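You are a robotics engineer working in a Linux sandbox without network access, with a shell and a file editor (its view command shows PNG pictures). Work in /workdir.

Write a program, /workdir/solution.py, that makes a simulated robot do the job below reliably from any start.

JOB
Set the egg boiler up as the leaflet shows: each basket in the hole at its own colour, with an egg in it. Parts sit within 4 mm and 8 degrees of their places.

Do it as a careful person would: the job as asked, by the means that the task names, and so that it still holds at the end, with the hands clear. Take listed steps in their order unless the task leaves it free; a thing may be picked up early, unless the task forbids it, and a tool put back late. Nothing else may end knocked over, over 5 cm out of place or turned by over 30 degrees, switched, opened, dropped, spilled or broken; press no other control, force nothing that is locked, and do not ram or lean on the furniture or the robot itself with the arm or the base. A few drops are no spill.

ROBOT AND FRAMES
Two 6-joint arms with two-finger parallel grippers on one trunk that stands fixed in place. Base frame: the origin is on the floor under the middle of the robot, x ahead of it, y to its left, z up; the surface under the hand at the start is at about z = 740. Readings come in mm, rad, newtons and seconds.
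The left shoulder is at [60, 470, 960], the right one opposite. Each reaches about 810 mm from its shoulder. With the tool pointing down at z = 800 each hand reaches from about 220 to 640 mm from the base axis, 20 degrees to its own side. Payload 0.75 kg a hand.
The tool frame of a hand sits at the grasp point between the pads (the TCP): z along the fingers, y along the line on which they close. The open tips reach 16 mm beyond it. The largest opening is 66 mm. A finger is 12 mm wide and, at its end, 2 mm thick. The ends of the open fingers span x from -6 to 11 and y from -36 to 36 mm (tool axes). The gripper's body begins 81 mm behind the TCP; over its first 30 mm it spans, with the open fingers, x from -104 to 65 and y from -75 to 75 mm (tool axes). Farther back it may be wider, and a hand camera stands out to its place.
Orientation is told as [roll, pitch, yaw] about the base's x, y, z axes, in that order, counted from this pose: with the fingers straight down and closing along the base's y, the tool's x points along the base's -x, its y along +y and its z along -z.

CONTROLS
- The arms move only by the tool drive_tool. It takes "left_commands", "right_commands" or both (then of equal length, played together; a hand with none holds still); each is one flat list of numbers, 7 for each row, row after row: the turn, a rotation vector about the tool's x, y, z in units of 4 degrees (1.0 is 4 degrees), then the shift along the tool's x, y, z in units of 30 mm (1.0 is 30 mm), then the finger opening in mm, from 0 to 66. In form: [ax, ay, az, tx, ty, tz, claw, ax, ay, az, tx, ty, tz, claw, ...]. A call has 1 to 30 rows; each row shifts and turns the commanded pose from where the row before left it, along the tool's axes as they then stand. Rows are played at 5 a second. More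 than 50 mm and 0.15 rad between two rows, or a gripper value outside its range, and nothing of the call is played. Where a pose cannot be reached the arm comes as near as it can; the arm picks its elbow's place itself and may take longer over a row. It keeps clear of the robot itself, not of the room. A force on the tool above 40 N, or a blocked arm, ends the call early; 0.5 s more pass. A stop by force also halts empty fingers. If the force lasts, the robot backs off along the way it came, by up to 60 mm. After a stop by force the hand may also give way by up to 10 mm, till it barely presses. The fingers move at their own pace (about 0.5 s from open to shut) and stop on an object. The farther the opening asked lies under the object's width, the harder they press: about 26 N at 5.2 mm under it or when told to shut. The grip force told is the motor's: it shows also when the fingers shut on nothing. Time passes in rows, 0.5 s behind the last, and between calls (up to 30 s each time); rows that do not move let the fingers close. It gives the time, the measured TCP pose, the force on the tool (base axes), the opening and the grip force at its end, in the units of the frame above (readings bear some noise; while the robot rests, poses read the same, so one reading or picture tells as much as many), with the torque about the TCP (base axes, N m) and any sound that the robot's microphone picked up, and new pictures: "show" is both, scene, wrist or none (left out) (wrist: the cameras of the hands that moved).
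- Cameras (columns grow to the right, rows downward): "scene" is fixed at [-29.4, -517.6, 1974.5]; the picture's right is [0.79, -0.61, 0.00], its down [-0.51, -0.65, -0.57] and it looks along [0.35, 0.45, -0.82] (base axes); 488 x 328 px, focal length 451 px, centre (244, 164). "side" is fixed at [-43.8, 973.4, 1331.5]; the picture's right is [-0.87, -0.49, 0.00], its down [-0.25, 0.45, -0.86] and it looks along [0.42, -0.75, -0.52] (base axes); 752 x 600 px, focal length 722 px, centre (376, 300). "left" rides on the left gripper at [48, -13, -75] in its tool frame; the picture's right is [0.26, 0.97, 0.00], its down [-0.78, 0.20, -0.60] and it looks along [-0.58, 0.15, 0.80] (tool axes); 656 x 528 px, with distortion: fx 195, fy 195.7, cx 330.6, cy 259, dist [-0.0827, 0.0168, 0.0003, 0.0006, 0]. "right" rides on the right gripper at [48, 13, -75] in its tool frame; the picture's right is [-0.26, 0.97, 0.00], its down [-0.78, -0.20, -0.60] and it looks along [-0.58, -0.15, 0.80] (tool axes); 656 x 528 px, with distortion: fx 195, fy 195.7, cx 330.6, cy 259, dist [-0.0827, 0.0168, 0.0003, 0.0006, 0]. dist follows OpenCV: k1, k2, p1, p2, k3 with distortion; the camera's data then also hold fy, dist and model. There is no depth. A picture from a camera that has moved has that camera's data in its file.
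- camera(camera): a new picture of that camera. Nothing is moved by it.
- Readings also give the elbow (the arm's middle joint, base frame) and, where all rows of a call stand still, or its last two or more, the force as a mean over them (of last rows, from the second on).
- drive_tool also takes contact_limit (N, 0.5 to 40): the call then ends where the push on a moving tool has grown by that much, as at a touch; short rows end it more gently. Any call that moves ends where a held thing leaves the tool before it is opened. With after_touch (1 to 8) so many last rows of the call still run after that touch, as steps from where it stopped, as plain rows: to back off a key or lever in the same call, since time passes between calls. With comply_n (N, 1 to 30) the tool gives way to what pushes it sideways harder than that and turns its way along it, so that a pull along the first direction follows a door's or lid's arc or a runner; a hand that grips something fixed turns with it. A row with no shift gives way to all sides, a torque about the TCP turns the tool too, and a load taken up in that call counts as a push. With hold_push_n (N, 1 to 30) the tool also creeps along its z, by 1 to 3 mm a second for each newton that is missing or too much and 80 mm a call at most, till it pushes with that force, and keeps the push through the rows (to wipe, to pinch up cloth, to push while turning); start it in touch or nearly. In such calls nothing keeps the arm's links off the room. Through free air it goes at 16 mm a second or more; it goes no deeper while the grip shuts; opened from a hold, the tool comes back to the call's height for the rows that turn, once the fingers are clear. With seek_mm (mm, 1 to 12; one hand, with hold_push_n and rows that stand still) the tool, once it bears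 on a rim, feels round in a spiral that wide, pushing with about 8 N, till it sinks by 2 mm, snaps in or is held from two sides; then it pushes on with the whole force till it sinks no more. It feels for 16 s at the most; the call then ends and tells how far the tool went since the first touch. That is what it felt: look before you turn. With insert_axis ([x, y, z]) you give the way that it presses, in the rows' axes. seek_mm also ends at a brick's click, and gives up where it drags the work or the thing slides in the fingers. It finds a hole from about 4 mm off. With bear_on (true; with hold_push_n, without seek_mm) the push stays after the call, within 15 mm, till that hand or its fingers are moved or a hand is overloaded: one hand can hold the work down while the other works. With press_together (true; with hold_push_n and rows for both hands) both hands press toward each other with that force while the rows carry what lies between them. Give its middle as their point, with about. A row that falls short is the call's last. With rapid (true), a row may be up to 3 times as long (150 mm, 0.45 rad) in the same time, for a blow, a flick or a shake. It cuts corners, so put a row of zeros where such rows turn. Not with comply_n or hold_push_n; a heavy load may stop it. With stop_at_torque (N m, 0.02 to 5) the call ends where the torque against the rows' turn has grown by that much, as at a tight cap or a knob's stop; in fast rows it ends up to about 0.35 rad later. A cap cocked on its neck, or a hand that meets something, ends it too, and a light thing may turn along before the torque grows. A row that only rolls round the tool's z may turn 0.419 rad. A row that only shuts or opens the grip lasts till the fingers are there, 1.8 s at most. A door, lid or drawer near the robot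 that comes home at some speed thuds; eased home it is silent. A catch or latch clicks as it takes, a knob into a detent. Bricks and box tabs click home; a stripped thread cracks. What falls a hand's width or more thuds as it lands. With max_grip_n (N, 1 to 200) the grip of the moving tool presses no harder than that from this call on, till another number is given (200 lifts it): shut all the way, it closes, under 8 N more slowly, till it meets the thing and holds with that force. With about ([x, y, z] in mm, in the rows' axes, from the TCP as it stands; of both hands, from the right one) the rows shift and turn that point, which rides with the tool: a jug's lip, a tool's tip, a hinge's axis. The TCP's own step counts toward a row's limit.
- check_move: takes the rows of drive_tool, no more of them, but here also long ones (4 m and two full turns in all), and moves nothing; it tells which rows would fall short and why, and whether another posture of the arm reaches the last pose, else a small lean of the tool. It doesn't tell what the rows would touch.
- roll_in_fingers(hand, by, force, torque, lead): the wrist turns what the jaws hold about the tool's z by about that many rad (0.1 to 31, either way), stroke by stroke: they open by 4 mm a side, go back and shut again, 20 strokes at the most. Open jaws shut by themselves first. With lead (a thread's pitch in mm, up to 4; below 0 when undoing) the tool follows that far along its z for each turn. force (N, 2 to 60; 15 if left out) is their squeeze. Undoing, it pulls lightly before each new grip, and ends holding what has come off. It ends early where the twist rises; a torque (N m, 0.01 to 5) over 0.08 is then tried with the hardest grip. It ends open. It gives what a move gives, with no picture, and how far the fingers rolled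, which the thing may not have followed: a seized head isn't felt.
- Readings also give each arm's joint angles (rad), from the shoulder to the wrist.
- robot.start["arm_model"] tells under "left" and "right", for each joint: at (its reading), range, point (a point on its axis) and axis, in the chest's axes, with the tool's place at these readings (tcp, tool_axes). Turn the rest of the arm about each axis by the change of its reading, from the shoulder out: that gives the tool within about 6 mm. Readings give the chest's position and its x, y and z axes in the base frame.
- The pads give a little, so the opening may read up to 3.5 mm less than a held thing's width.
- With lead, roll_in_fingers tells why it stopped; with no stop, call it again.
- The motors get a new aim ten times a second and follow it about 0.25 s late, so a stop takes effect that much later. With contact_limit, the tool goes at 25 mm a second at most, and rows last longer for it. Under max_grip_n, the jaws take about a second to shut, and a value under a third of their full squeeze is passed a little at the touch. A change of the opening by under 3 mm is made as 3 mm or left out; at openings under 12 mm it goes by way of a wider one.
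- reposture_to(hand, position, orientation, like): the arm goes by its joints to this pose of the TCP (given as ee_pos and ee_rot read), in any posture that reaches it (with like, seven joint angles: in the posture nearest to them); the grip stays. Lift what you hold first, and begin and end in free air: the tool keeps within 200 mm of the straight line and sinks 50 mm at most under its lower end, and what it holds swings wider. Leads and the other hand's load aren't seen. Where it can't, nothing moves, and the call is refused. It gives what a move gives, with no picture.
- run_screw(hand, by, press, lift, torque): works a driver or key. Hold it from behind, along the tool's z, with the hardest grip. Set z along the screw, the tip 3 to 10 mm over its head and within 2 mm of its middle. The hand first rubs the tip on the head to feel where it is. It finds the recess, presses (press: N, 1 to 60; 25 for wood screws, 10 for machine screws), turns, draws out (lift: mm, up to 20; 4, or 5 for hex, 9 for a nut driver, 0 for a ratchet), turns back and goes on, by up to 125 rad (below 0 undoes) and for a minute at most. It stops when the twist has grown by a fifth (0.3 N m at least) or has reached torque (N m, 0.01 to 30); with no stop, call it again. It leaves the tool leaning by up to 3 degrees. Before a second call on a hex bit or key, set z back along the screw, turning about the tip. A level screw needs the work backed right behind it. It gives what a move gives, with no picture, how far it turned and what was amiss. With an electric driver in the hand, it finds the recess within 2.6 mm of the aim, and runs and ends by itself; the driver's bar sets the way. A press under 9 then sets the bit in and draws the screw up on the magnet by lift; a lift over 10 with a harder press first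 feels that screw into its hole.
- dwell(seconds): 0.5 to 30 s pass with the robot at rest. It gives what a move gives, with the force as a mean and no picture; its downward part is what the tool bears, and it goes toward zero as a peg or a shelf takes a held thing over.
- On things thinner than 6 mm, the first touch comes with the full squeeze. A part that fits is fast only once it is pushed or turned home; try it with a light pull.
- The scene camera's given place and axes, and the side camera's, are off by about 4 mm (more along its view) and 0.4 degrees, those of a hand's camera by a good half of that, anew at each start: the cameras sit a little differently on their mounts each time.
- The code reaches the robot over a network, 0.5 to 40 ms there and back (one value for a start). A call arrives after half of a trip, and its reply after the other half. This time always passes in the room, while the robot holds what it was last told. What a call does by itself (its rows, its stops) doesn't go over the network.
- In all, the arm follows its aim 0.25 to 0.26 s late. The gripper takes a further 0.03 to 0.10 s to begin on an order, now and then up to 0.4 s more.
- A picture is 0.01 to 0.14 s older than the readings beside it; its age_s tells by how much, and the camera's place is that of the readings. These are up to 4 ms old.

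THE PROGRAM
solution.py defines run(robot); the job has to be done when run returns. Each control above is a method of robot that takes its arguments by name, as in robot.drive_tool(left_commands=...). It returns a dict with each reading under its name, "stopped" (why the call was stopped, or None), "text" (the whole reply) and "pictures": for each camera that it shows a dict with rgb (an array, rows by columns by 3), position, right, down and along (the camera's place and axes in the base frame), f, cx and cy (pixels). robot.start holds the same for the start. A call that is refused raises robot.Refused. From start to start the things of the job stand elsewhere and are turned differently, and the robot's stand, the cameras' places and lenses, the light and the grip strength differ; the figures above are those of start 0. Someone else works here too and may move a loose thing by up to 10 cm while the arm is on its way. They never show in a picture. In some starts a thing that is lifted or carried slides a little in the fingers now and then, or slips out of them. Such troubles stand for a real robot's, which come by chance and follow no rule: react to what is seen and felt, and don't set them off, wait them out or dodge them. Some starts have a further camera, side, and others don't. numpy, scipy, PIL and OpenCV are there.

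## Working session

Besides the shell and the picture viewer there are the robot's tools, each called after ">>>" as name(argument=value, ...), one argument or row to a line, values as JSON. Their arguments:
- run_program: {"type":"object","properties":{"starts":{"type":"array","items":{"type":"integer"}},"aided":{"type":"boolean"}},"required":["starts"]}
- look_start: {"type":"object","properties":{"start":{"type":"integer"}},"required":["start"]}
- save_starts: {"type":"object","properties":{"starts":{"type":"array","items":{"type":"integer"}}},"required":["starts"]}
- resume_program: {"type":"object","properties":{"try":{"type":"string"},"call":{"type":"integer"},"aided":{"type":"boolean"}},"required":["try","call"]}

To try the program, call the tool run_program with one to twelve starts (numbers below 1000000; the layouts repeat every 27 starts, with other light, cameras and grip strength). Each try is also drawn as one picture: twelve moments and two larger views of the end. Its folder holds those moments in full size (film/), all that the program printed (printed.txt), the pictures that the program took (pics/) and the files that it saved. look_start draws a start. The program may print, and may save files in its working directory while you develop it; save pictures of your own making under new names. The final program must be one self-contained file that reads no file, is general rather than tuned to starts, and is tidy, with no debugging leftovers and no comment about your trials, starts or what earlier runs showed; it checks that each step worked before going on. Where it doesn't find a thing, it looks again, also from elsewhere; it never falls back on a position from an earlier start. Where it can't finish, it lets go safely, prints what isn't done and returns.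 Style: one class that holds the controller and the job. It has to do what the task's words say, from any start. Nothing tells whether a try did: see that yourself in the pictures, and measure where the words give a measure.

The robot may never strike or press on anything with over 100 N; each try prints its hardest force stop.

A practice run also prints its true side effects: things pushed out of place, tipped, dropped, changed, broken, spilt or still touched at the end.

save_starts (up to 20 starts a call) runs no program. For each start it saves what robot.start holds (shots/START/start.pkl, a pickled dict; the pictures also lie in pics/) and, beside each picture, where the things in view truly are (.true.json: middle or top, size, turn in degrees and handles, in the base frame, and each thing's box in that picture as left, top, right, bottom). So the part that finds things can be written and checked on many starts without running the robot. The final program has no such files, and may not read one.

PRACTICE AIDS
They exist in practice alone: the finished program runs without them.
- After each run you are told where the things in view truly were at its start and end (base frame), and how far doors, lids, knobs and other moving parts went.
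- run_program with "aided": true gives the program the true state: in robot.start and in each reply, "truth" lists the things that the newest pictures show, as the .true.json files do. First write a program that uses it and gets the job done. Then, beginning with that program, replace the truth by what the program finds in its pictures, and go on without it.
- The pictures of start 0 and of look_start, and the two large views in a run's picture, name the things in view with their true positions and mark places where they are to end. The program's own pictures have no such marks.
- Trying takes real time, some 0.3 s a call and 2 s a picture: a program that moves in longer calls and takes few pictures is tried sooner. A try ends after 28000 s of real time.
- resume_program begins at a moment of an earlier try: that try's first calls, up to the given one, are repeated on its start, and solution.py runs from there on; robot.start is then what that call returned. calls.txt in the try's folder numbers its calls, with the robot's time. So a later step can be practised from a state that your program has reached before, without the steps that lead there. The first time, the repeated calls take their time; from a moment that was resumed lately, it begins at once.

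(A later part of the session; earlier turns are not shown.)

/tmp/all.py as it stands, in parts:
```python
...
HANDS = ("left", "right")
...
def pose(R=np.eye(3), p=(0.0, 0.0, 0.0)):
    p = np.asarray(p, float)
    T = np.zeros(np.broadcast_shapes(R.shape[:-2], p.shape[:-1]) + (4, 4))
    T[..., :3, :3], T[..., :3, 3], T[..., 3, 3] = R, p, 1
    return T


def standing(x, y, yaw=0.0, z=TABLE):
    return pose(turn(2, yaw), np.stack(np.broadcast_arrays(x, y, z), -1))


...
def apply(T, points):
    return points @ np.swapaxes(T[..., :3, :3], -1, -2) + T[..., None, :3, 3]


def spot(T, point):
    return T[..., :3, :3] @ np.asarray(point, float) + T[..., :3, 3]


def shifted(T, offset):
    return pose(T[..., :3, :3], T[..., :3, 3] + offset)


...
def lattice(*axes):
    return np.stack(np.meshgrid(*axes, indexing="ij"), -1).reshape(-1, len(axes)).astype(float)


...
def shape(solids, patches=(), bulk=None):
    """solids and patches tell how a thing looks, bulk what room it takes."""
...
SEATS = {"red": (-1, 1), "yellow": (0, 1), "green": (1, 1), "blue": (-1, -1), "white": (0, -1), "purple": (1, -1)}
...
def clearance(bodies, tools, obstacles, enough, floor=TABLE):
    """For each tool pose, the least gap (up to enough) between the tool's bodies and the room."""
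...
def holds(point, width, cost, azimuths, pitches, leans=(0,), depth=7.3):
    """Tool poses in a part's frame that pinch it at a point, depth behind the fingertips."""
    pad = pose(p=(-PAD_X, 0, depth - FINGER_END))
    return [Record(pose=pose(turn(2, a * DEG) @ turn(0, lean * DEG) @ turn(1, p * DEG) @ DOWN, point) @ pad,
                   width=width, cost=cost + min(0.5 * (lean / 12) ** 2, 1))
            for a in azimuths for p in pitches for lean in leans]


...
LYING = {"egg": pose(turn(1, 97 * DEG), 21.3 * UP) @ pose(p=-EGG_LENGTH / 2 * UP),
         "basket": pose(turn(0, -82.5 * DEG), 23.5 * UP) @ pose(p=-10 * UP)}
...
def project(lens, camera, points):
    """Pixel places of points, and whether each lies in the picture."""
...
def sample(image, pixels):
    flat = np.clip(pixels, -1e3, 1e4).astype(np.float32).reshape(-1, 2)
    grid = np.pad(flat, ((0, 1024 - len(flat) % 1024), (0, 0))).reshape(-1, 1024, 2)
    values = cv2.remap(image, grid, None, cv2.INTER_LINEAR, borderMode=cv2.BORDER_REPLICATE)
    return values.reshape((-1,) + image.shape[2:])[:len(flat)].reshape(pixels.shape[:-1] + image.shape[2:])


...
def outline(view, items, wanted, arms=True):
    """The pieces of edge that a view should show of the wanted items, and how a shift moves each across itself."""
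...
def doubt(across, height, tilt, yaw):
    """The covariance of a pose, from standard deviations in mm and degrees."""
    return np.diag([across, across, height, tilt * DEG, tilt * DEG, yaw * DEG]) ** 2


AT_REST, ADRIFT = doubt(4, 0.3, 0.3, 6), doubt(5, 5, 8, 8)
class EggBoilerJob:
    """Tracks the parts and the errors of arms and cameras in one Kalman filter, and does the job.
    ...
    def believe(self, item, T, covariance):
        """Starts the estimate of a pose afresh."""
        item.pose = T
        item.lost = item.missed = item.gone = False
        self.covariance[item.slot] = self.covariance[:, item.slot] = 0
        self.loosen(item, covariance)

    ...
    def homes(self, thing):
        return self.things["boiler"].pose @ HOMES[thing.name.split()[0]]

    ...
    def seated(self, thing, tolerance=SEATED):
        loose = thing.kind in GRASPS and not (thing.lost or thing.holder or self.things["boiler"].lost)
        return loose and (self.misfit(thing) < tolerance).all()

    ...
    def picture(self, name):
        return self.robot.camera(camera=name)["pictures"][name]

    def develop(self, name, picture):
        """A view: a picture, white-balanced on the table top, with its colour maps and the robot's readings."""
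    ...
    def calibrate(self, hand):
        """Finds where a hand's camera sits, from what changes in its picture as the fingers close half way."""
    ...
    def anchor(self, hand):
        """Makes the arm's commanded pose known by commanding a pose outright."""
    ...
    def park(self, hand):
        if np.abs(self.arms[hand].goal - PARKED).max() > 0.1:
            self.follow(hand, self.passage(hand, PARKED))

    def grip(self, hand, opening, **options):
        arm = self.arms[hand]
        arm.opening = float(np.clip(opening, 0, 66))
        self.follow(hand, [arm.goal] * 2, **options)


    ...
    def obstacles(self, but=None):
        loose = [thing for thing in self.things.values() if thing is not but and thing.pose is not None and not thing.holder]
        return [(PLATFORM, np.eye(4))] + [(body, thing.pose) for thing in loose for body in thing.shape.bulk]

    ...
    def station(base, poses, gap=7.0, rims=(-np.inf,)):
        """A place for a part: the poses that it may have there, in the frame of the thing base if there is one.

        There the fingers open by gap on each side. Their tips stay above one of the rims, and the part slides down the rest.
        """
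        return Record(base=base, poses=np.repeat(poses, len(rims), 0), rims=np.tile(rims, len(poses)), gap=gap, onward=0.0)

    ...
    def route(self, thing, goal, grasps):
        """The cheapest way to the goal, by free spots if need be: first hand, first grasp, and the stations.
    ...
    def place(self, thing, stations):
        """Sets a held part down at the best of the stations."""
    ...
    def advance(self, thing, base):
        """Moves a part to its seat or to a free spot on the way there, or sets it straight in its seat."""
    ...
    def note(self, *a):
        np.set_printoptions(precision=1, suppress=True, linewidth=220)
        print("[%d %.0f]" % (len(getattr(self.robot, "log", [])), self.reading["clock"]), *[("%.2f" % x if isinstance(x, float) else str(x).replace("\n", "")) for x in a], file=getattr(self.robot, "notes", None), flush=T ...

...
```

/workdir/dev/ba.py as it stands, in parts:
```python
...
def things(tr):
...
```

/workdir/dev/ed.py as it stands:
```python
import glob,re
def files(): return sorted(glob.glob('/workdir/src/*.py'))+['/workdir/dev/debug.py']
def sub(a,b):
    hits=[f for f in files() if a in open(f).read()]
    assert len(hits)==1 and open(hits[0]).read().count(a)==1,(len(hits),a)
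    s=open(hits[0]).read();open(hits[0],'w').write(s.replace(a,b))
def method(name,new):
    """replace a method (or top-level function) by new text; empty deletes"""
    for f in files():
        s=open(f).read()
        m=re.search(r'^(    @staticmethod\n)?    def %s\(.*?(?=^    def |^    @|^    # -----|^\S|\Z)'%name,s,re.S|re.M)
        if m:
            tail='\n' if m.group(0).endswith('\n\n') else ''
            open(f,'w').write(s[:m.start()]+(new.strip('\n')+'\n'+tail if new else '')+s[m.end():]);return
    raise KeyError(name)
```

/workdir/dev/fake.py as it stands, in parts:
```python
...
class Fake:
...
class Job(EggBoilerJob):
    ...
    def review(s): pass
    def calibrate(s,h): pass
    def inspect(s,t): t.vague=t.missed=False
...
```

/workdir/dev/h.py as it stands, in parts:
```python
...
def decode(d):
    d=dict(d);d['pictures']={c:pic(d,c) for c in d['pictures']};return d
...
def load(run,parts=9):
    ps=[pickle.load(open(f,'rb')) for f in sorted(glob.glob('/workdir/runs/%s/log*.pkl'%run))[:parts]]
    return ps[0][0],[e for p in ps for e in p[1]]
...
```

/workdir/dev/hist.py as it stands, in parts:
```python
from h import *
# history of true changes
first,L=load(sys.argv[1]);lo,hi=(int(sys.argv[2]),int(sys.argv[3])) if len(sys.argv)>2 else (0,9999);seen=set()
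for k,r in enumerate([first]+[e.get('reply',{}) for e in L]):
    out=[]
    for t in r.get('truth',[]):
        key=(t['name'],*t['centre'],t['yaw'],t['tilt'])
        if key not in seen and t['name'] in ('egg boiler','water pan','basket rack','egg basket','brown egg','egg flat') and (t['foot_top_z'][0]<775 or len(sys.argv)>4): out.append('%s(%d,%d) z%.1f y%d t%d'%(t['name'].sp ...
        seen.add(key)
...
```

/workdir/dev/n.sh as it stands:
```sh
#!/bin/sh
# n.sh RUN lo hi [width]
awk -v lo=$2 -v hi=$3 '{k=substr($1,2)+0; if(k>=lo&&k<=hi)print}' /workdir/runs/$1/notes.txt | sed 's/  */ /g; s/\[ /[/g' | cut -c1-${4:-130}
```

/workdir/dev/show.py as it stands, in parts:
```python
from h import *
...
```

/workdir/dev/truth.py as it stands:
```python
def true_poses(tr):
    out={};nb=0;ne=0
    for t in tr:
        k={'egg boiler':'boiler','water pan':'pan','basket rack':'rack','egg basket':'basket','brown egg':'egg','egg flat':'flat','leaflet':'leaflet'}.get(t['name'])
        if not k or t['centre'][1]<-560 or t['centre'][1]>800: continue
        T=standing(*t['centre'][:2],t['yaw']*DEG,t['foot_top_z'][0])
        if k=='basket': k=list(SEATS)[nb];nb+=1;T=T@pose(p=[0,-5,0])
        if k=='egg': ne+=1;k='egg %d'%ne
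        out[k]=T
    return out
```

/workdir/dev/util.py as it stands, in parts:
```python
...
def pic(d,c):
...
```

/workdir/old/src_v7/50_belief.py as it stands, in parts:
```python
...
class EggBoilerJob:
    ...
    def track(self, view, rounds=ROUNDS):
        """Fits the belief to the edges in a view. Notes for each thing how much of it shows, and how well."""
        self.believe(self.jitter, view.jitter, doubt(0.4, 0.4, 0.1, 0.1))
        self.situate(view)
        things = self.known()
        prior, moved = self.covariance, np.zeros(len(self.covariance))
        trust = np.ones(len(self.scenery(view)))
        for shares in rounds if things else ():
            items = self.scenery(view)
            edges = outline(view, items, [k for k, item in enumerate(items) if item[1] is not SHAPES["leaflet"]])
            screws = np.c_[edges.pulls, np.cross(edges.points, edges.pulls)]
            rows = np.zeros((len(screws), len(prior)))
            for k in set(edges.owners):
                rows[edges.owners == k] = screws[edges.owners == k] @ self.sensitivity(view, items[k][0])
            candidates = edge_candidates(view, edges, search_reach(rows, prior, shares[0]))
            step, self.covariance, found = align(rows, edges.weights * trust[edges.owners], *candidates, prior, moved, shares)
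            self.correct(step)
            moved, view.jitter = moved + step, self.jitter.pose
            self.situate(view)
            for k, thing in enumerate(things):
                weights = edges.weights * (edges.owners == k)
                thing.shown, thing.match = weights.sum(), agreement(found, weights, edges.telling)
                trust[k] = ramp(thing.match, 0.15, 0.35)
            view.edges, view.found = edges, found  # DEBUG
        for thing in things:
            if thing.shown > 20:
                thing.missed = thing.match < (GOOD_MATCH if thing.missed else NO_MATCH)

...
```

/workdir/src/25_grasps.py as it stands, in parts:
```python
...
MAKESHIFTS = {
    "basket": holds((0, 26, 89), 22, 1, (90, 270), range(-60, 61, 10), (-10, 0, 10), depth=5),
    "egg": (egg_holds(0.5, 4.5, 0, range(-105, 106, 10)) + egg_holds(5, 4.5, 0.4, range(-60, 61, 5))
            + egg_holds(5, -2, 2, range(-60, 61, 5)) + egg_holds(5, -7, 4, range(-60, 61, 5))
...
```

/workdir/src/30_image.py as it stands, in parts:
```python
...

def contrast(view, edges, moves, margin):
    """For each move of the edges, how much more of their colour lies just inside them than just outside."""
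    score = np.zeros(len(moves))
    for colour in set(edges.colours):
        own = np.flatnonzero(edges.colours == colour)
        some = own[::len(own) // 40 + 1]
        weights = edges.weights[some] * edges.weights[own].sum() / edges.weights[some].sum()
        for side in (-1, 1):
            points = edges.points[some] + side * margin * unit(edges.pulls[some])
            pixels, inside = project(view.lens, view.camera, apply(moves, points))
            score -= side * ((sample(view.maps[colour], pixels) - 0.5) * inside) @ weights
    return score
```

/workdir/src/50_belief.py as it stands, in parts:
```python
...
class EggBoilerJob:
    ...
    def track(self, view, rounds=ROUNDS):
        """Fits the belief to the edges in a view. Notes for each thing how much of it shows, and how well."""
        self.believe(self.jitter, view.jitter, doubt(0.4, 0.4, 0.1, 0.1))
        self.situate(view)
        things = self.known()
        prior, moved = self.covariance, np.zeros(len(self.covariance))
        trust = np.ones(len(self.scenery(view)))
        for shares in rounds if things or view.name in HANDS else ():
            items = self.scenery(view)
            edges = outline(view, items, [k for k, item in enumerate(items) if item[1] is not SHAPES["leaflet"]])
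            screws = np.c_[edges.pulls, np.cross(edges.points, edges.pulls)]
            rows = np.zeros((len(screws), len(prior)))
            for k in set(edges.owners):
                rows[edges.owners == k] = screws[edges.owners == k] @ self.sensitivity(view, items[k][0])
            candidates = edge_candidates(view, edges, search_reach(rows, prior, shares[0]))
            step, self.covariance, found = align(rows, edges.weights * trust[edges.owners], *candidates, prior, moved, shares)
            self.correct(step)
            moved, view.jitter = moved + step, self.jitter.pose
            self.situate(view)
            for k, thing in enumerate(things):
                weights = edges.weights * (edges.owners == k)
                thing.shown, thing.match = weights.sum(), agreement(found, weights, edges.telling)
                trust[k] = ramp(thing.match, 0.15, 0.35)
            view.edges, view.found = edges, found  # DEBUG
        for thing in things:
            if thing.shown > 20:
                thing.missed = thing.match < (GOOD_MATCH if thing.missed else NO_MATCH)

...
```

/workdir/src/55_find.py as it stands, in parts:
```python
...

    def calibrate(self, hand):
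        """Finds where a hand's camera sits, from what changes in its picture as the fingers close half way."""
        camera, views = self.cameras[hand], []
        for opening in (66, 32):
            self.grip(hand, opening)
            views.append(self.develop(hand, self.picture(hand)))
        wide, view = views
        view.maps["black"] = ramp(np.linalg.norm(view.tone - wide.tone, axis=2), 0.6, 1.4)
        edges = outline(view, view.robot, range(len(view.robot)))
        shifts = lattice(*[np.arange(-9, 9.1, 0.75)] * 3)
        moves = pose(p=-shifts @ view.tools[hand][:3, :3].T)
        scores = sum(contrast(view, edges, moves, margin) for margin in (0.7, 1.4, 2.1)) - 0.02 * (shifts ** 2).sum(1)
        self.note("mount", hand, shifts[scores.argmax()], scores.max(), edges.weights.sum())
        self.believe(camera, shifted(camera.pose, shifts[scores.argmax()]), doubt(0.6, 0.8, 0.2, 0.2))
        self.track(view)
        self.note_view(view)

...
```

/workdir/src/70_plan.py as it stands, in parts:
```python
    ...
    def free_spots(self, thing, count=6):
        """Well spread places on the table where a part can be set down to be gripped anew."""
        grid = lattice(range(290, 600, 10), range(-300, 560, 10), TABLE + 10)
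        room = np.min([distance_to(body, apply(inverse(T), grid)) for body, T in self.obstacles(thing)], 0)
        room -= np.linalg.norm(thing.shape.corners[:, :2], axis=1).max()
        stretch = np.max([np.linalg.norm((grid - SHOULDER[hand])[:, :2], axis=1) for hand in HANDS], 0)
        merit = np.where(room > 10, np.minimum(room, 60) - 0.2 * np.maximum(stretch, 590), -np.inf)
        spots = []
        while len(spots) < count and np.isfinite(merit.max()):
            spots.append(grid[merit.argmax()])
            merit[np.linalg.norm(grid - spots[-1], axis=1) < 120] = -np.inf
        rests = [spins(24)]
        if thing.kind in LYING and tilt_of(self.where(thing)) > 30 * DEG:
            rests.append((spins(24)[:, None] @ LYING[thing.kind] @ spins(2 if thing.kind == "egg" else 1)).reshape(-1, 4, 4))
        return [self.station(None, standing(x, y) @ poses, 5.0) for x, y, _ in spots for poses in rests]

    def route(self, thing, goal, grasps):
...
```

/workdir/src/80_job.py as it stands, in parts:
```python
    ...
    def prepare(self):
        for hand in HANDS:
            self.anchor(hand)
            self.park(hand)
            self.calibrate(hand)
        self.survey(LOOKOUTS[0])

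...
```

View /workdir/v/show.png

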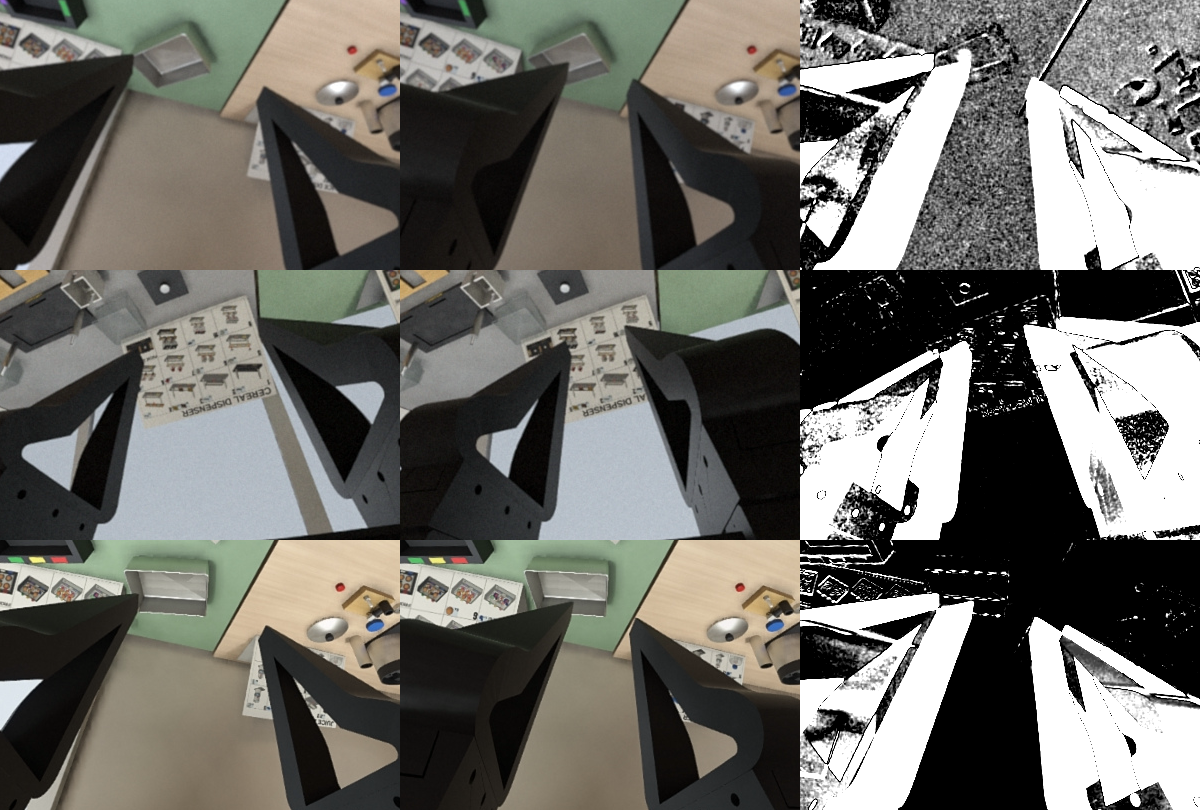

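```bash
cd /workdir && export OMP_NUM_THREADS=1 OPENBLAS_NUM_THREADS=1 && cat > dev/cal.py <<'E'
from h import *
np.set_printoptions(precision=1)
def strength(view,edges,moves):
    pixels=project(view.lens,view.camera,apply(moves,edges.points))[0]
    step=np.linalg.norm(sample(view.tone,pixels+edges.normals)-sample(view.tone,pixels-edges.normals),axis=-1)
    return step/(step+1.5)@edges.weights
if __name__=='__main__':
  for st in (166,169,122,121,171,172):
    f,L=load('020_start%d'%st,1);job=EggBoilerJob(Record(start=decode(f)))
    for h in HANDS:
        ks=[k for k,e in enumerate(L) if e['call']=='camera' and e['args']['camera']==h][:2]
        job.reading=f;views=[job.develop(h,pic(f,h))]
        for k in ks: job.reading=L[k-1]['reply'];views.append(job.develop(h,pic(L[k]['reply'],h)))
        shifts=lattice(*[np.arange(-9,9.1,.6)]*3);S=[]
        for v in views:
            S.append(strength(v,outline(v,v.robot,range(len(v.robot))),pose(p=-shifts@v.tools[h][:3,:3].T)))
        s=sum(S);b=s.argmax();far=np.linalg.norm(shifts-shifts[b],axis=1)>4;a=(s*far).argmax()
        print(st,h[0],shifts[b],s[b].round(),'alt',shifts[a],s[a].round(),'single',*[shifts[x.argmax()] for x in S])
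E
time python3 dev/cal.py
```

```text
166 l [0.6 1.8 5.4] 106.0 alt [1.8 1.2 1.2] 89.0 single [1.2 1.8 4.2] [0.6 1.8 6. ] [0.6 1.8 6. ]
166 r [ 1.2  0.6 -0. ] 106.0 alt [-0.  -0.6  4.2] 83.0 single [0.6 0.6 1.8] [ 1.2  0.6 -0. ] [1.2 0.6 0.6]
169 l [ 2.4 -1.2 -3.6] 107.0 alt [ 1.2 -1.2  0.6] 89.0 single [ 2.4 -1.2 -3.6] [ 2.4 -1.2 -3.6] [ 2.4 -1.2 -3. ]
169 r [1.2 1.2 1.2] 103.0 alt [ 2.4  2.4 -3. ] 84.0 single [0.6 1.2 2.4] [1.2 1.2 1.2] [ 1.8  1.8 -0.6]
122 l [ 1.2 -3.6  1.2] 110.0 alt [ 2.4 -4.2 -3. ] 94.0 single [ 1.2 -3.6  0.6] [ 1.2 -3.6  0.6] [ 1.8 -3.6 -0. ]
122 r [ 0.6  1.2 -4.8] 110.0 alt [ 1.8  1.8 -9. ] 96.0 single [ 0.6  1.2 -4.8] [ 0.6  1.2 -4.8] [ 0.6  1.2 -4.2]
121 l [ 0.6  0.6 -1.2] 107.0 alt [-0.6  0.6  3. ] 88.0 single [ 0.6  0.6 -1.2] [ 0.6  0.6 -1.2] [ 1.2  0.6 -2.4]
121 r [ 1.8 -0.  -2.4] 105.0 alt [-0.  -1.8  3. ] 88.0 single [ 1.8 -0.  -2.4] [ 1.8 -0.  -3. ] [ 1.8 -0.  -2.4]
171 l [ 1.2 -0.6  2.4] 115.0 alt [ 2.4 -1.2 -1.8] 91.0 single [ 1.2 -0.6  2.4] [ 1.2 -0.6  2.4] [ 1.2 -0.6  2.4]
171 r [ 4.2 -1.2 -1.2] 113.0 alt [ 6.  -1.2 -5.4] 99.0 single [ 4.2 -1.2 -1.2] [ 4.8 -1.2 -2.4] [ 4.8 -1.2 -2.4]
172 l [-2.4  1.2  3.6] 111.0 alt [-1.2 -0.  -0.6] 89.0 single [-3.   1.2  4.8] [-3.   1.2  4.8] [-2.4  1.2  3.6]
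172 r [-0.  -1.8 -0.6] 107.0 alt [ 1.8 -2.4 -4.8] 86.0 single [-0.  -1.8 -0.6] [-0.  -1.8 -0.6] [ 0.6 -1.8 -1.8]
real	0m6.411s
user	0m5.817s
sys	0m0.977s
```

```bash
cd /workdir && export OMP_NUM_THREADS=1 OPENBLAS_NUM_THREADS=1; python3 - <<'E'
import sys; sys.path.insert(0,'dev')
from ed import *
method("calibrate",'''    def calibrate(self, hand):
        """Finds where a hand's camera sits, from the outline of the fingers at several openings."""
        shifts = 0.6 * lattice(range(-13, 14), range(-13, 14), range(-20, 21))
        camera, scores = self.cameras[hand], np.zeros(len(shifts))
        for opening in (66, 48, 30):
            self.grip(hand, opening)
            view = self.develop(hand, self.picture(hand))
            edges = outline(view, view.robot, range(len(view.robot)))
            scores += sharpness(view, edges, pose(p=-shifts @ view.tools[hand][:3, :3].T))
            self.park(hand)
        self.note("mount", hand, shifts[scores.argmax()], scores.max())
        self.believe(camera, shifted(camera.pose, shifts[scores.argmax()]), doubt(0.3, 0.5, 0.2, 0.2))
''')
sub("for shares in rounds if things or view.name in HANDS else ():","for shares in rounds if things else ():")
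sub('''            self.anchor(hand)
            self.park(hand)
''','''            self.anchor(hand)
''')
sub('''def contrast(view, edges, moves, margin):''','''def sharpness(view, edges, moves):
    """For each move of the edges, how much the picture changes across them, whatever its colours."""
    score = np.zeros(len(moves))
    for point, normal, weight in zip(edges.points, edges.normals, edges.weights):
        pixels = project(view.lens, view.camera, spot(moves, point))[0]
        step = np.linalg.norm(sample(view.tone, pixels + normal) - sample(view.tone, pixels - normal), axis=1)
        score += weight * step / (step + 1.5)
    return score


def contrast(view, edges, moves, margin):''')
E
dev/n.sh 019_start172 163 204 170 | grep -v "guess\|look" | head -30; python3 dev/hist.py 019_start172 160 204 | cut -c1-200; python3 dev/show.py 019_start172 205,207,209 0.85
```

```text
[163 228] place 0.45 rack [0.1 -33.4 -0.6] slide 0.00
[164 232] STOP clock: 232.4left_ee_pos: [523.9, 98.1, 982.4]left_ee_rot: [-0.049, -0.513, -0.262]left_ft_force: [2.7, -4.0, 1.4]left_torque: [0.06, 0.13, -0.01]left_gripp
[164 232] SETBACK stopped in row 15 (left hand): the held thing left the tool; the commanded pose is now the measured one
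[164 232] seek yellow True 81.10 0.80
[190 273] found yellow [544.7 13.5 764.6] -54.97 80.91 133.66 0.80
[190 273] seek egg 5 False 25.12 0.09
[196 289] found egg 5 [592.6 -57.4 760.7] -15.54 87.25 100.70 0.80
[196 289] inspect egg 5 [(83, 47), (84, 49), (120, 31), (88, 33), (86, 34), (88, 33), (43, 30), (84, 49)]
[203 306] found yellow [544. 13. 764.1] -60.68 81.59 99.75 0.78
[203 306] route yellow rack left inf 12 [165.7 0.1 81.6 35.1]
[203 306] SETBACK there is no way to move it
160 basket(347,-127) z750.0 y-150 t0
161 basket(347,-127) z763.0 y-150 t0
164 basket(581,51) z724.0 y-46 t80 egg(632,-71) z726.0 y58 t127
165 egg(620,-64) z734.0 y69 t82 egg(624,-126) z740.0 y-11 t0
```

View /workdir/v/show.png

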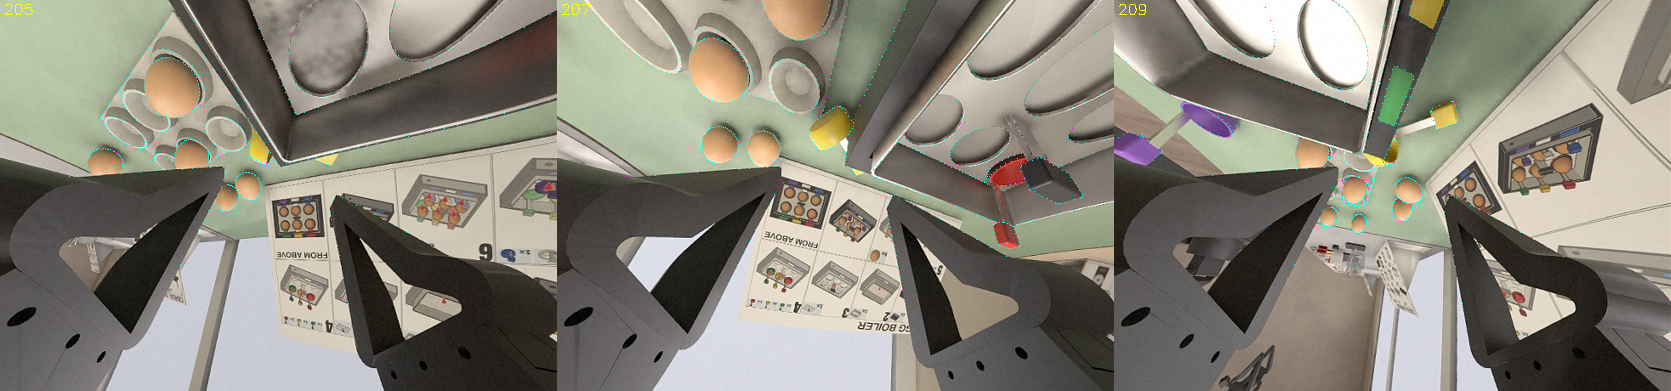

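```bash
cd /workdir && export OMP_NUM_THREADS=1 OPENBLAS_NUM_THREADS=1 && cat > dev/mc.py <<'E'
import sys
kind,n,seed=sys.argv[1],int(sys.argv[2]),int(sys.argv[3]);sys.argv[1:]=['0','none']
src=open('/workdir/dev/fake.py').read().split('SHOW=')[0];exec(src)
# fallen part at random places: dry-run its recovery
class J(Job):
    def note(s,*a):
        if a[0]=='route': s.out.append(' '+a[3][0]+'%d:%.0f'%(a[5],a[4]))
        if a[0]=='place': s.out.append('t' if a[2] is None else 'P')
        if a[0]=='SETBACK': s.out.append(' SB')
rng=np.random.default_rng(seed);ok=0
for i in range(n):
    k=rng.integers(27);f=Fake(k);job=f.job=J(f);job.out=[]
    for h in HANDS: job.anchor(h)
    for nm,T in true_poses(f.start['truth']).items(): job.believe(job.things[nm],T,AT_REST)
    names=list(SEATS);j=rng.integers(6)
    for nm in ['pan','rack']+(names[:j] if kind=='basket' else names): job.things[nm].pose=job.homes(job.things[nm])[0]
    t=job.things[names[j] if kind=='basket' else 'egg %d'%(j+1)];base=job.things['rack' if kind=='basket' else names[j]]
    a,b=t.pose[:2,3],job.things['boiler'].pose[:2,3]
    while True:
        p=a+(b-a)*rng.uniform(0,1.1)+rng.normal(0,60,2);T=standing(*p,rng.uniform(0,6.3))@LYING[kind]
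        if p[0]>260 and clearance([(x,np.eye(4)) for x in t.shape.bulk],T[None],job.obstacles(t),5,floor=0)[0]>0: break
    t.pose=T;t0=time.time()
    try:
        for _ in range(6):
            job.advance(t,base)
            if job.seated(t): break
    except RuntimeError: pass
    ok+=job.seated(t);print(k,t.name,p.round(),'tip',spot(T,(0,29,89))[:2].round(),''.join(job.out),'' if job.seated(t) else 'FAIL',flush=True)
print(ok,'of',n)
E
(python3 dev/mc.py basket 40 1 > /tmp/m1.txt & python3 dev/mc.py basket 40 2 > /tmp/m2.txt; wait); grep -h "FAIL\| of " /tmp/m1.txt /tmp/m2.txt; head -12 /tmp/m1.txt
```

```text
2 red [322.  38.] tip [242.  22.]  l12:inf FAIL
11 red [354.  74.] tip [296.  15.]  l12:inf FAIL
20 yellow [316.  65.] tip [282. -10.]  l12:inf FAIL
23 purple [379.  52.] tip [299.  70.]  l12:inf FAIL
19 blue [ 357. -260.] tip [ 288. -216.]  l12:inf FAIL
20 yellow [440.  58.] tip [470. 135.]  l12:inf FAIL
23 red [290. 137.] tip [249.  66.]  l12:inf FAIL
1 green [626. 144.] tip [610.  63.]  l12:inf FAIL
25 red [401.  97.] tip [418. 177.]  l12:inf FAIL
21 green [338. 144.] tip [258. 162.]  l12:inf FAIL
11 yellow [299. -29.] tip [ 258. -100.]  l12:inf FAIL
14 white [330. 311.] tip [267. 257.]  l12:inf FAIL
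11 blue [ 366. -305.] tip [ 417. -240.]  l12:inf FAIL
26 green [372. 292.] tip [453. 309.]  l12:inf FAIL
11 purple [477.  55.] tip [511. 129.]  l12:inf FAIL
9 green [314. 204.] tip [365. 140.]  l12:inf FAIL
11 white [308. 110.] tip [273. 184.]  l12:inf FAIL
0 red [365. -46.] tip [299. -95.]  l12:inf FAIL
2 blue [379. -69.] tip [ 392. -150.]  l12:inf FAIL
8 green [411. 423.] tip [474. 372.]  l12:inf FAIL
23 purple [322. -56.] tip [251. -97.]  l12:inf FAIL
18 yellow [657. 222.] tip [733. 191.]  l12:inf FAIL
18 of 40
9 green [367.  14.] tip [287.  -4.]  l12:inf FAIL
18 purple [517. 127.] tip [595. 150.]  l12:inf FAIL
22 white [326. 259.] tip [370. 329.]  l12:inf FAIL
24 white [389. 222.] tip [410. 302.]  l12:inf FAIL
15 green [286. 199.] tip [268. 119.]  l12:inf FAIL
25 yellow [425. 201.] tip [506. 187.]  l12:inf FAIL
22 blue [394. 249.] tip [475. 264.]  l12:inf FAIL
16 red [354. 221.] tip [273. 227.]  l12:inf FAIL
13 yellow [483.  84.] tip [401.  80.]  l12:inf FAIL
11 white [316. 175.] tip [274. 246.]  l12:inf FAIL
2 green [377. 104.] tip [453. 134.]  l12:inf FAIL
2 red [358. -14.] tip [288. -56.]  l12:inf FAIL
6 purple [516.  37.] tip [513. 119.]  l12:inf FAIL
17 white [395. 274.] tip [327. 320.]  l12:inf FAIL
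22 red [373. 258.] tip [306. 306.]  l12:inf FAIL
14 green [316. 400.] tip [291. 322.]  l12:inf FAIL
21 purple [313.  39.] tip [346. 115.]  l12:inf FAIL
12 blue [673.  34.] tip [753.  54.]  l12:inf FAIL
16 white [272. 367.] tip [337. 317.]  l12:inf FAIL
2 blue [ 399. -121.] tip [405. -39.]  l12:inf FAIL
15 blue [ 328. -242.] tip [ 246. -237.]  l12:inf FAIL
19 of 40
12 blue [405. -13.] tip [431. -91.]  r22:9t l12:0P 
2 red [322.  38.] tip [242.  22.]  l12:inf FAIL
13 green [462. 384.] tip [502. 456.]  l22:6P 
11 red [354.  74.] tip [296.  15.]  l12:inf FAIL
20 yellow [316.  65.] tip [282. -10.]  l12:inf FAIL
23 purple [379.  52.] tip [299.  70.]  l12:inf FAIL
7 red [365.  40.] tip [314. -24.]  r22:12t l12:1P 
25 yellow [428.  48.] tip [373. -13.]  r22:10t l12:1P 
19 blue [ 357. -260.] tip [ 288. -216.]  l12:inf FAIL
0 purple [455. -17.] tip [381.  20.]  l22:9t l12:0P 
20 yellow [440.  58.] tip [470. 135.]  l12:inf FAIL
23 red [290. 137.] tip [249.  66.]  l12:inf FAIL
```

```bash
cd /workdir && export OMP_NUM_THREADS=1 OPENBLAS_NUM_THREADS=1; python3 - <<'E'
import sys; sys.path.insert(0,'dev')
from ed import *
sub('''    "basket": holds((0, 26, 89), 22, 1, (90, 270), range(-60, 61, 10), (-10, 0, 10), depth=5),
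''','''    "basket": (holds((0, 26, 89), 22, 1, (90, 270), range(-140, 141, 10), (-20, -10, 0, 10, 20), depth=5)
               + holds((0, 0, 13), 49, 2, range(0, 360, 15), range(-140, 141, 10), (-8, 0, 8), depth=6)),
''')
sub('''        return [self.station(None, standing(x, y) @ poses, 5.0) for x, y, _ in spots for poses in rests]
''','''        bodies = [(body, np.eye(4)) for body in thing.shape.bulk]
        places = [standing(x, y) @ poses for x, y, _ in spots for poses in rests]
        places = [poses[clearance(bodies, poses, self.obstacles(thing), 8, floor=0) > 7] for poses in places]
        return [self.station(None, poses, 5.0) for poses in places if len(poses)]
''')
E
time (python3 dev/mc.py basket 30 1 > /tmp/m1.txt & python3 dev/mc.py basket 30 2 > /tmp/m2.txt; wait); grep -h "FAIL\| of " /tmp/m1.txt /tmp/m2.txt; grep -v FAIL /tmp/m1.txt | head -22
```

```text
Still running in the background as job /tmp/bash_jobs.1000/22e81ec9bc9b (pid 3033).
```

```bash
cd /workdir && kill -- -$(cat /tmp/bash_jobs.1000/22e81ec9bc9b/pid); cat /tmp/m1.txt /tmp/m2.txt
```

```text
12 blue [405. -13.] tip [431. -91.]  r22:9t l12:0P 
2 red [322.  38.] tip [242.  22.]  l49:13t l22:6P 
13 green [462. 384.] tip [502. 456.]  l22:6P 
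11 red [354.  74.] tip [296.  15.]  l49:11t l12:0P 
20 yellow [316.  65.] tip [282. -10.]  l49:12t l12:0P 
23 purple [379.  52.] tip [299.  70.]  l49:9t l12:0P 
7 red [365.  40.] tip [314. -24.]  l49:10t l12:1P 
25 yellow [428.  48.] tip [373. -13.]  r22:10t l12:1P 
19 blue [ 357. -260.] tip [ 288. -216.]  r49:10t l12:1P 
0 purple [455. -17.] tip [381.  20.]  l22:9t l12:0P 
20 yellow [440.  58.] tip [470. 135.]  l49:14t l22:6P 
23 red [290. 137.] tip [249.  66.]  l49:13t l12:0P 
1 green [626. 144.] tip [610.  63.]  l49:35t l22:7P 
25 red [401.  97.] tip [418. 177.]  l49:12t l12:0P 
10 blue [ 342. -217.] tip [ 371. -293.]  r22:9t l12:0P 
21 green [338. 144.] tip [258. 162.]  l49:14t l22:6P 
11 white [351. 241.] tip [334. 160.]  l22:7P 
11 yellow [299. -29.] tip [ 258. -100.]  r49:11t l12:0P 
14 white [330. 311.] tip [267. 257.]  l49:10t l12:1P 
11 blue [ 366. -305.] tip [ 417. -240.]  r49:9t l12:0P 
26 green [372. 292.] tip [453. 309.]  l22:13P 
8 red [435. 172.] tip [373. 118.]  l22:6P 
11 purple [477.  55.] tip [511. 129.]  r49:17t l22:7P 
18 purple [402. -29.] tip [326. -61.]  r49:9t l12:0P 
25 yellow [385.  41.] tip [322.  94.]  l22:11P 
9 green [314. 204.] tip [365. 140.]  l49:14t l12:4P 
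0 white [411. 212.] tip [337. 248.]  l22:11t l12:0P 
11 white [308. 110.] tip [273. 184.]  l49:10t l12:0P 
22 yellow [349. -85.] tip [ 398. -151.]  r22:9t l12:0P 
21 white [315. 127.] tip [322.  45.]  r22:10t l12:0P 
18 purple [397. 161.] tip [318. 185.]  l49:10t l12:0P 
12 purple [405. -41.] tip [395.  41.]  l49:12t l12:0P 
23 white [267. 203.] tip [275. 285.]  l22:10P 
9 green [367.  14.] tip [287.  -4.]  r22:15t r22:7P 
18 purple [517. 127.] tip [595. 150.]  l49:15t l22:7P 
6 red [395.  18.] tip [313.  20.]  l49:10t l12:1P 
11 blue [322. -54.] tip [ 308. -135.]  r49:10t l12:0P 
22 blue [ 361. -151.] tip [380. -72.]  r49:9t l12:0P 
22 white [326. 259.] tip [370. 329.]  l49:10t l12:0P 
25 yellow [325. -11.] tip [320. -93.]  r49:10t l12:1P 
4 purple [ 345. -209.] tip [ 418. -248.]  r22:11t r12:2P 
24 white [389. 222.] tip [410. 302.]  l49:17t l12:0P 
3 yellow [331.   0.] tip [335.  82.]  l22:9P 
23 purple [339.   9.] tip [397. -50.]  r22:9t l12:0P 
6 green [463. 303.] tip [385. 277.]  l22:8P 
8 red [283. 102.] tip [352. 145.]  l22:7P 
15 green [286. 199.] tip [268. 119.]  l49:14t l22:6P 
25 yellow [425. 201.] tip [506. 187.]  l49:13t l22:6P 
22 blue [394. 249.] tip [475. 264.]  l49:14t l22:7P 
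16 red [354. 221.] tip [273. 227.]  l22:16t l22:7P 
13 yellow [483.  84.] tip [401.  80.]  l22:18P 
13 yellow [460.  61.] tip [388. 101.]  l22:10P 
11 white [316. 175.] tip [274. 246.]  l49:11t l12:0P 
2 green [377. 104.] tip [453. 134.]  l49:14t l22:6P 
```

```bash
cd /workdir && export OMP_NUM_THREADS=1 OPENBLAS_NUM_THREADS=1 && python3 - <<'E'
import sys; sys.path.insert(0,'dev')
from ed import *
sub('''    "basket": (holds((0, 26, 89), 22, 1, (90, 270), range(-140, 141, 10), (-20, -10, 0, 10, 20), depth=5)
               + holds((0, 0, 13), 49, 2, range(0, 360, 15), range(-140, 141, 10), (-8, 0, 8), depth=6)),
''','''    "basket": (holds((0, 26, 89), 22, 1, (90, 270), range(-130, 131, 10), (-12, 0, 12), depth=5)
               + holds((0, 0, 16), 50, 3, (50, 70, 90, 110, 130, 230, 250, 270, 290, 310), range(-130, 131, 10), depth=6)),
''')
E
time (timeout 560 python3 dev/mc.py basket 45 1 > /tmp/m1.txt & timeout 560 python3 dev/mc.py basket 45 2 > /tmp/m2.txt; wait); grep -h "FAIL\| of " /tmp/m1.txt /tmp/m2.txt; cat /tmp/m1.txt /tmp/m2.txt | sed 's/.*\]//' | tr -s ' ' | tr '\n' ';'
```

```text
1 green [626. 144.] tip [610.  63.]  l12:inf FAIL
18 yellow [657. 222.] tip [733. 191.]  l12:inf FAIL
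43 of 45
12 blue [673.  34.] tip [753.  54.]  l12:inf FAIL
44 of 45
 r22:9t l12:0P ; l50:15t l22:6P ; l22:6P ; l22:14t l22:7P ; l50:13t l12:0P ; l50:11t l12:0P ; r22:12t l12:1P ; l22:9P ; r50:12t l12:1P ; l22:9t l12:0P ; l50:17t l22:6P ; l50:14t l12:0P ; l12:inf FAIL; l50:12t l12:0P ; r22:9t l12:0P ; l22:15t l22:6P ; l22:7P ; r50:13t l12:0P ; l50:12t l12:1P ; r50:11t l12:0P ; l50:27t l12:1P ; l22:6P ; r50:27t l22:7P ; r22:10t l12:0P ; l22:11t l12:1P ; l50:15t l12:4P ; l22:12t l12:0P ; l50:12t l12:0P ; r50:18t r12:3t l12:0P ; l22:6P ; r22:12t l12:0P ; l22:6P ; l22:6P ; l50:19t l22:7P ; l22:12t l12:0P ; l50:14t l12:1P ; l22:7P ; l22:8P ; r50:18t l22:9P ; l12:inf FAIL; r22:9t l12:0P ; r50:11t l12:0P ; l22:9P ; l22:7P ; r50:12t l12:1P ;43 of 45; r22:9t l12:0P ; r22:11t l12:0P ; l50:11t l12:0P ; l50:13t l12:0P ; l22:10P ; r22:15t r22:7P ; l50:18t l22:7P ; l50:12t l12:1P ; r22:10t l12:0P ; l22:10P ; l50:12t l12:0P ; r22:10t l12:1P ; r22:11t r12:2P ; l50:19t r22:9t l12:0P ; l22:9P ; r22:9t l12:0P ; l22:8P ; l22:7P ; l22:17t l22:6P ; l50:16t l22:6P ; l50:16t l22:7P ; l22:16t l22:7P ; l22:26t l22:7P ; l22:10P ; l50:12t l12:0P ; l50:18t l22:6P ; l22:7P ; r22:9t l12:0P ; l50:12t l12:0P ; l50:19t l22:7P ; l50:12t l12:0P ; l50:21t r22:12t l12:0P ; r50:14t r12:3t l12:1P ; r22:9t l12:0P ; l22:17t r22:9t l12:0P ; l50:12t l12:0P ; l12:inf FAIL; l50:12t l12:0P ; r22:18t r22:9t l12:0P ; r22:18t r22:9t l12:0P ; l50:12t l12:0P ; l50:11t l12:0P ; l22:7P ; r50:12t l12:0P ; l50:11t l12:1P ;44 of 45;
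real	7m17.210s
user	13m13.552s
sys	0m24.904s
```

```bash
cd /workdir && export OMP_NUM_THREADS=1 OPENBLAS_NUM_THREADS=1 && python3 - <<'E'
import glob,re
for f in sorted(glob.glob('runs/0[01]*/notes.txt')):
    L=open(f).read().split('\n');route=place=None
    for i,l in enumerate(L):
        if ' route ' in l: route=l.split()[3:6];place=None
        if ' place ' in l: place=(int(l[1:].split()[0]),l.split()[4])
        if 'SETBACK' in l and ('left the tool' in l or 'hand is empty' in l):
            k=int(l[1:].split()[0]);m=re.search(r'left_ee_pos: (\[.*?\])',L[i-1]);r=re.search(r'row (\d+) \((\w+)',l)
            print(f[5:-10],k,route[0],place and (k-place[0],place[1]),r and r.groups(),m and r and r.group(2)=='left' and m.group(1))
E
(timeout 500 python3 dev/mc.py egg 20 1 > /tmp/m1.txt & timeout 500 python3 dev/mc.py egg 20 2 > /tmp/m2.txt; wait); grep -h "FAIL\| of " /tmp/m1.txt /tmp/m2.txt; cat /tmp/m1.txt /tmp/m2.txt | sed 's/.*\]//' | tr -s ' ' | tr '\n' ';'
```

```text
010_start55 660 green (21, 'rack') ('10', 'left') [396.3, 406.7, 1129.2]
011_start59 39 pan (1, 'boiler') ('4', 'left') [427.7, 447.4, 926.5]
011_start59 776 egg None ('4', 'left') [357.0, -33.1, 824.5]
011_start61 748 egg (1, 'None') ('22', 'right') False
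011_start64 39 pan (1, 'boiler') ('5', 'left') [493.1, 522.6, 940.3]
011_start65 74 rack None ('4', 'left') [331.6, 513.7, 879.0]
012_start58 767 egg None ('4', 'right') False
014_start107 36 pan None ('4', 'left') [536.7, 443.0, 856.0]
014_start107 616 egg None ('4', 'right') False
014_start107 617 egg None ('3', 'right') False
014_start108 420 egg None ('2', 'left') [503.2, -30.6, 777.5]
014_start109 75 rack (1, 'boiler') ('5', 'left') [329.8, 437.9, 961.7]
014_start109 724 egg None ('4', 'right') False
014_start109 726 egg None ('2', 'right') False
015_start120 467 egg None ('2', 'right') False
015_start121 449 egg None ('4', 'left') [312.7, 159.9, 807.8]
015_start127 813 egg None ('4', 'left') [381.1, -24.1, 799.4]
015_start127 814 egg None ('3', 'left') [381.1, -25.8, 810.3]
015_start127 853 egg (1, 'white') ('6', 'left') [375.5, -17.6, 925.4]
019_start162 644 egg None ('4', 'left') [302.6, -57.2, 823.4]
019_start164 379 egg None ('4', 'right') False
019_start166 695 egg (1, 'None') ('4', 'right') False
019_start168 773 egg (1, 'yellow') ('9', 'left') [394.9, -10.3, 949.5]
019_start172 164 yellow (1, 'rack') ('15', 'left') [523.9, 98.1, 982.4]
12 egg 5 [690. -35.] tip [730. -90.]  l43:inf FAIL
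25 egg 6 [665.  52.] tip [670. 119.]  l43:inf FAIL
11 egg 5 [670.   9.] tip [622.  56.]  l43:inf FAIL
17 of 20
23 egg 5 [644.   5.] tip [578.  -7.]  l43:inf FAIL
19 of 20
 r55:15t l43:8t l43:4P ; l43:inf FAIL; r47:14t l43:4P ; r51:12t r43:7t l43:2P ; r43:11t l43:4P ; l43:11t l43:8t l43:4P ; l43:11t l43:8t l43:4P ; l43:10t l43:4P ; l55:11t l43:6t l43:2P ; r43:7t l43:2P ; r43:7t l43:2P ; r43:10t l43:4P ; r43:9t l43:4P ; l43:inf FAIL; l55:11t l43:7t l43:2P ; r43:12t l43:6P ; l43:12t l43:8t l43:4P ; r43:18t l43:15P ; l43:inf FAIL; r43:7t l43:2P ;17 of 20; r43:7t l43:2P ; r43:7t l43:2P ; l44:20t l43:8t l43:4P ; l43:inf FAIL; r55:17t l43:9t l43:5P ; l43:11t l43:9t l43:4P ; r43:9t l43:4P ; r43:11t r43:8t l43:4P ; r43:11t l43:4P ; l43:8t l43:4P ; r43:11t r43:7t l43:2P ; r43:10t l43:4P ; l55:11t l43:7t l43:2P ; l43:8t l43:2P ; r51:15t r43:8t l43:4P ; l43:12t l43:8t l43:4P ; r43:8t l43:4P ; r43:7t l43:2P ; l43:8t l43:2P ; l43:14t r43:9t l43:4P ;19 of 20;
```

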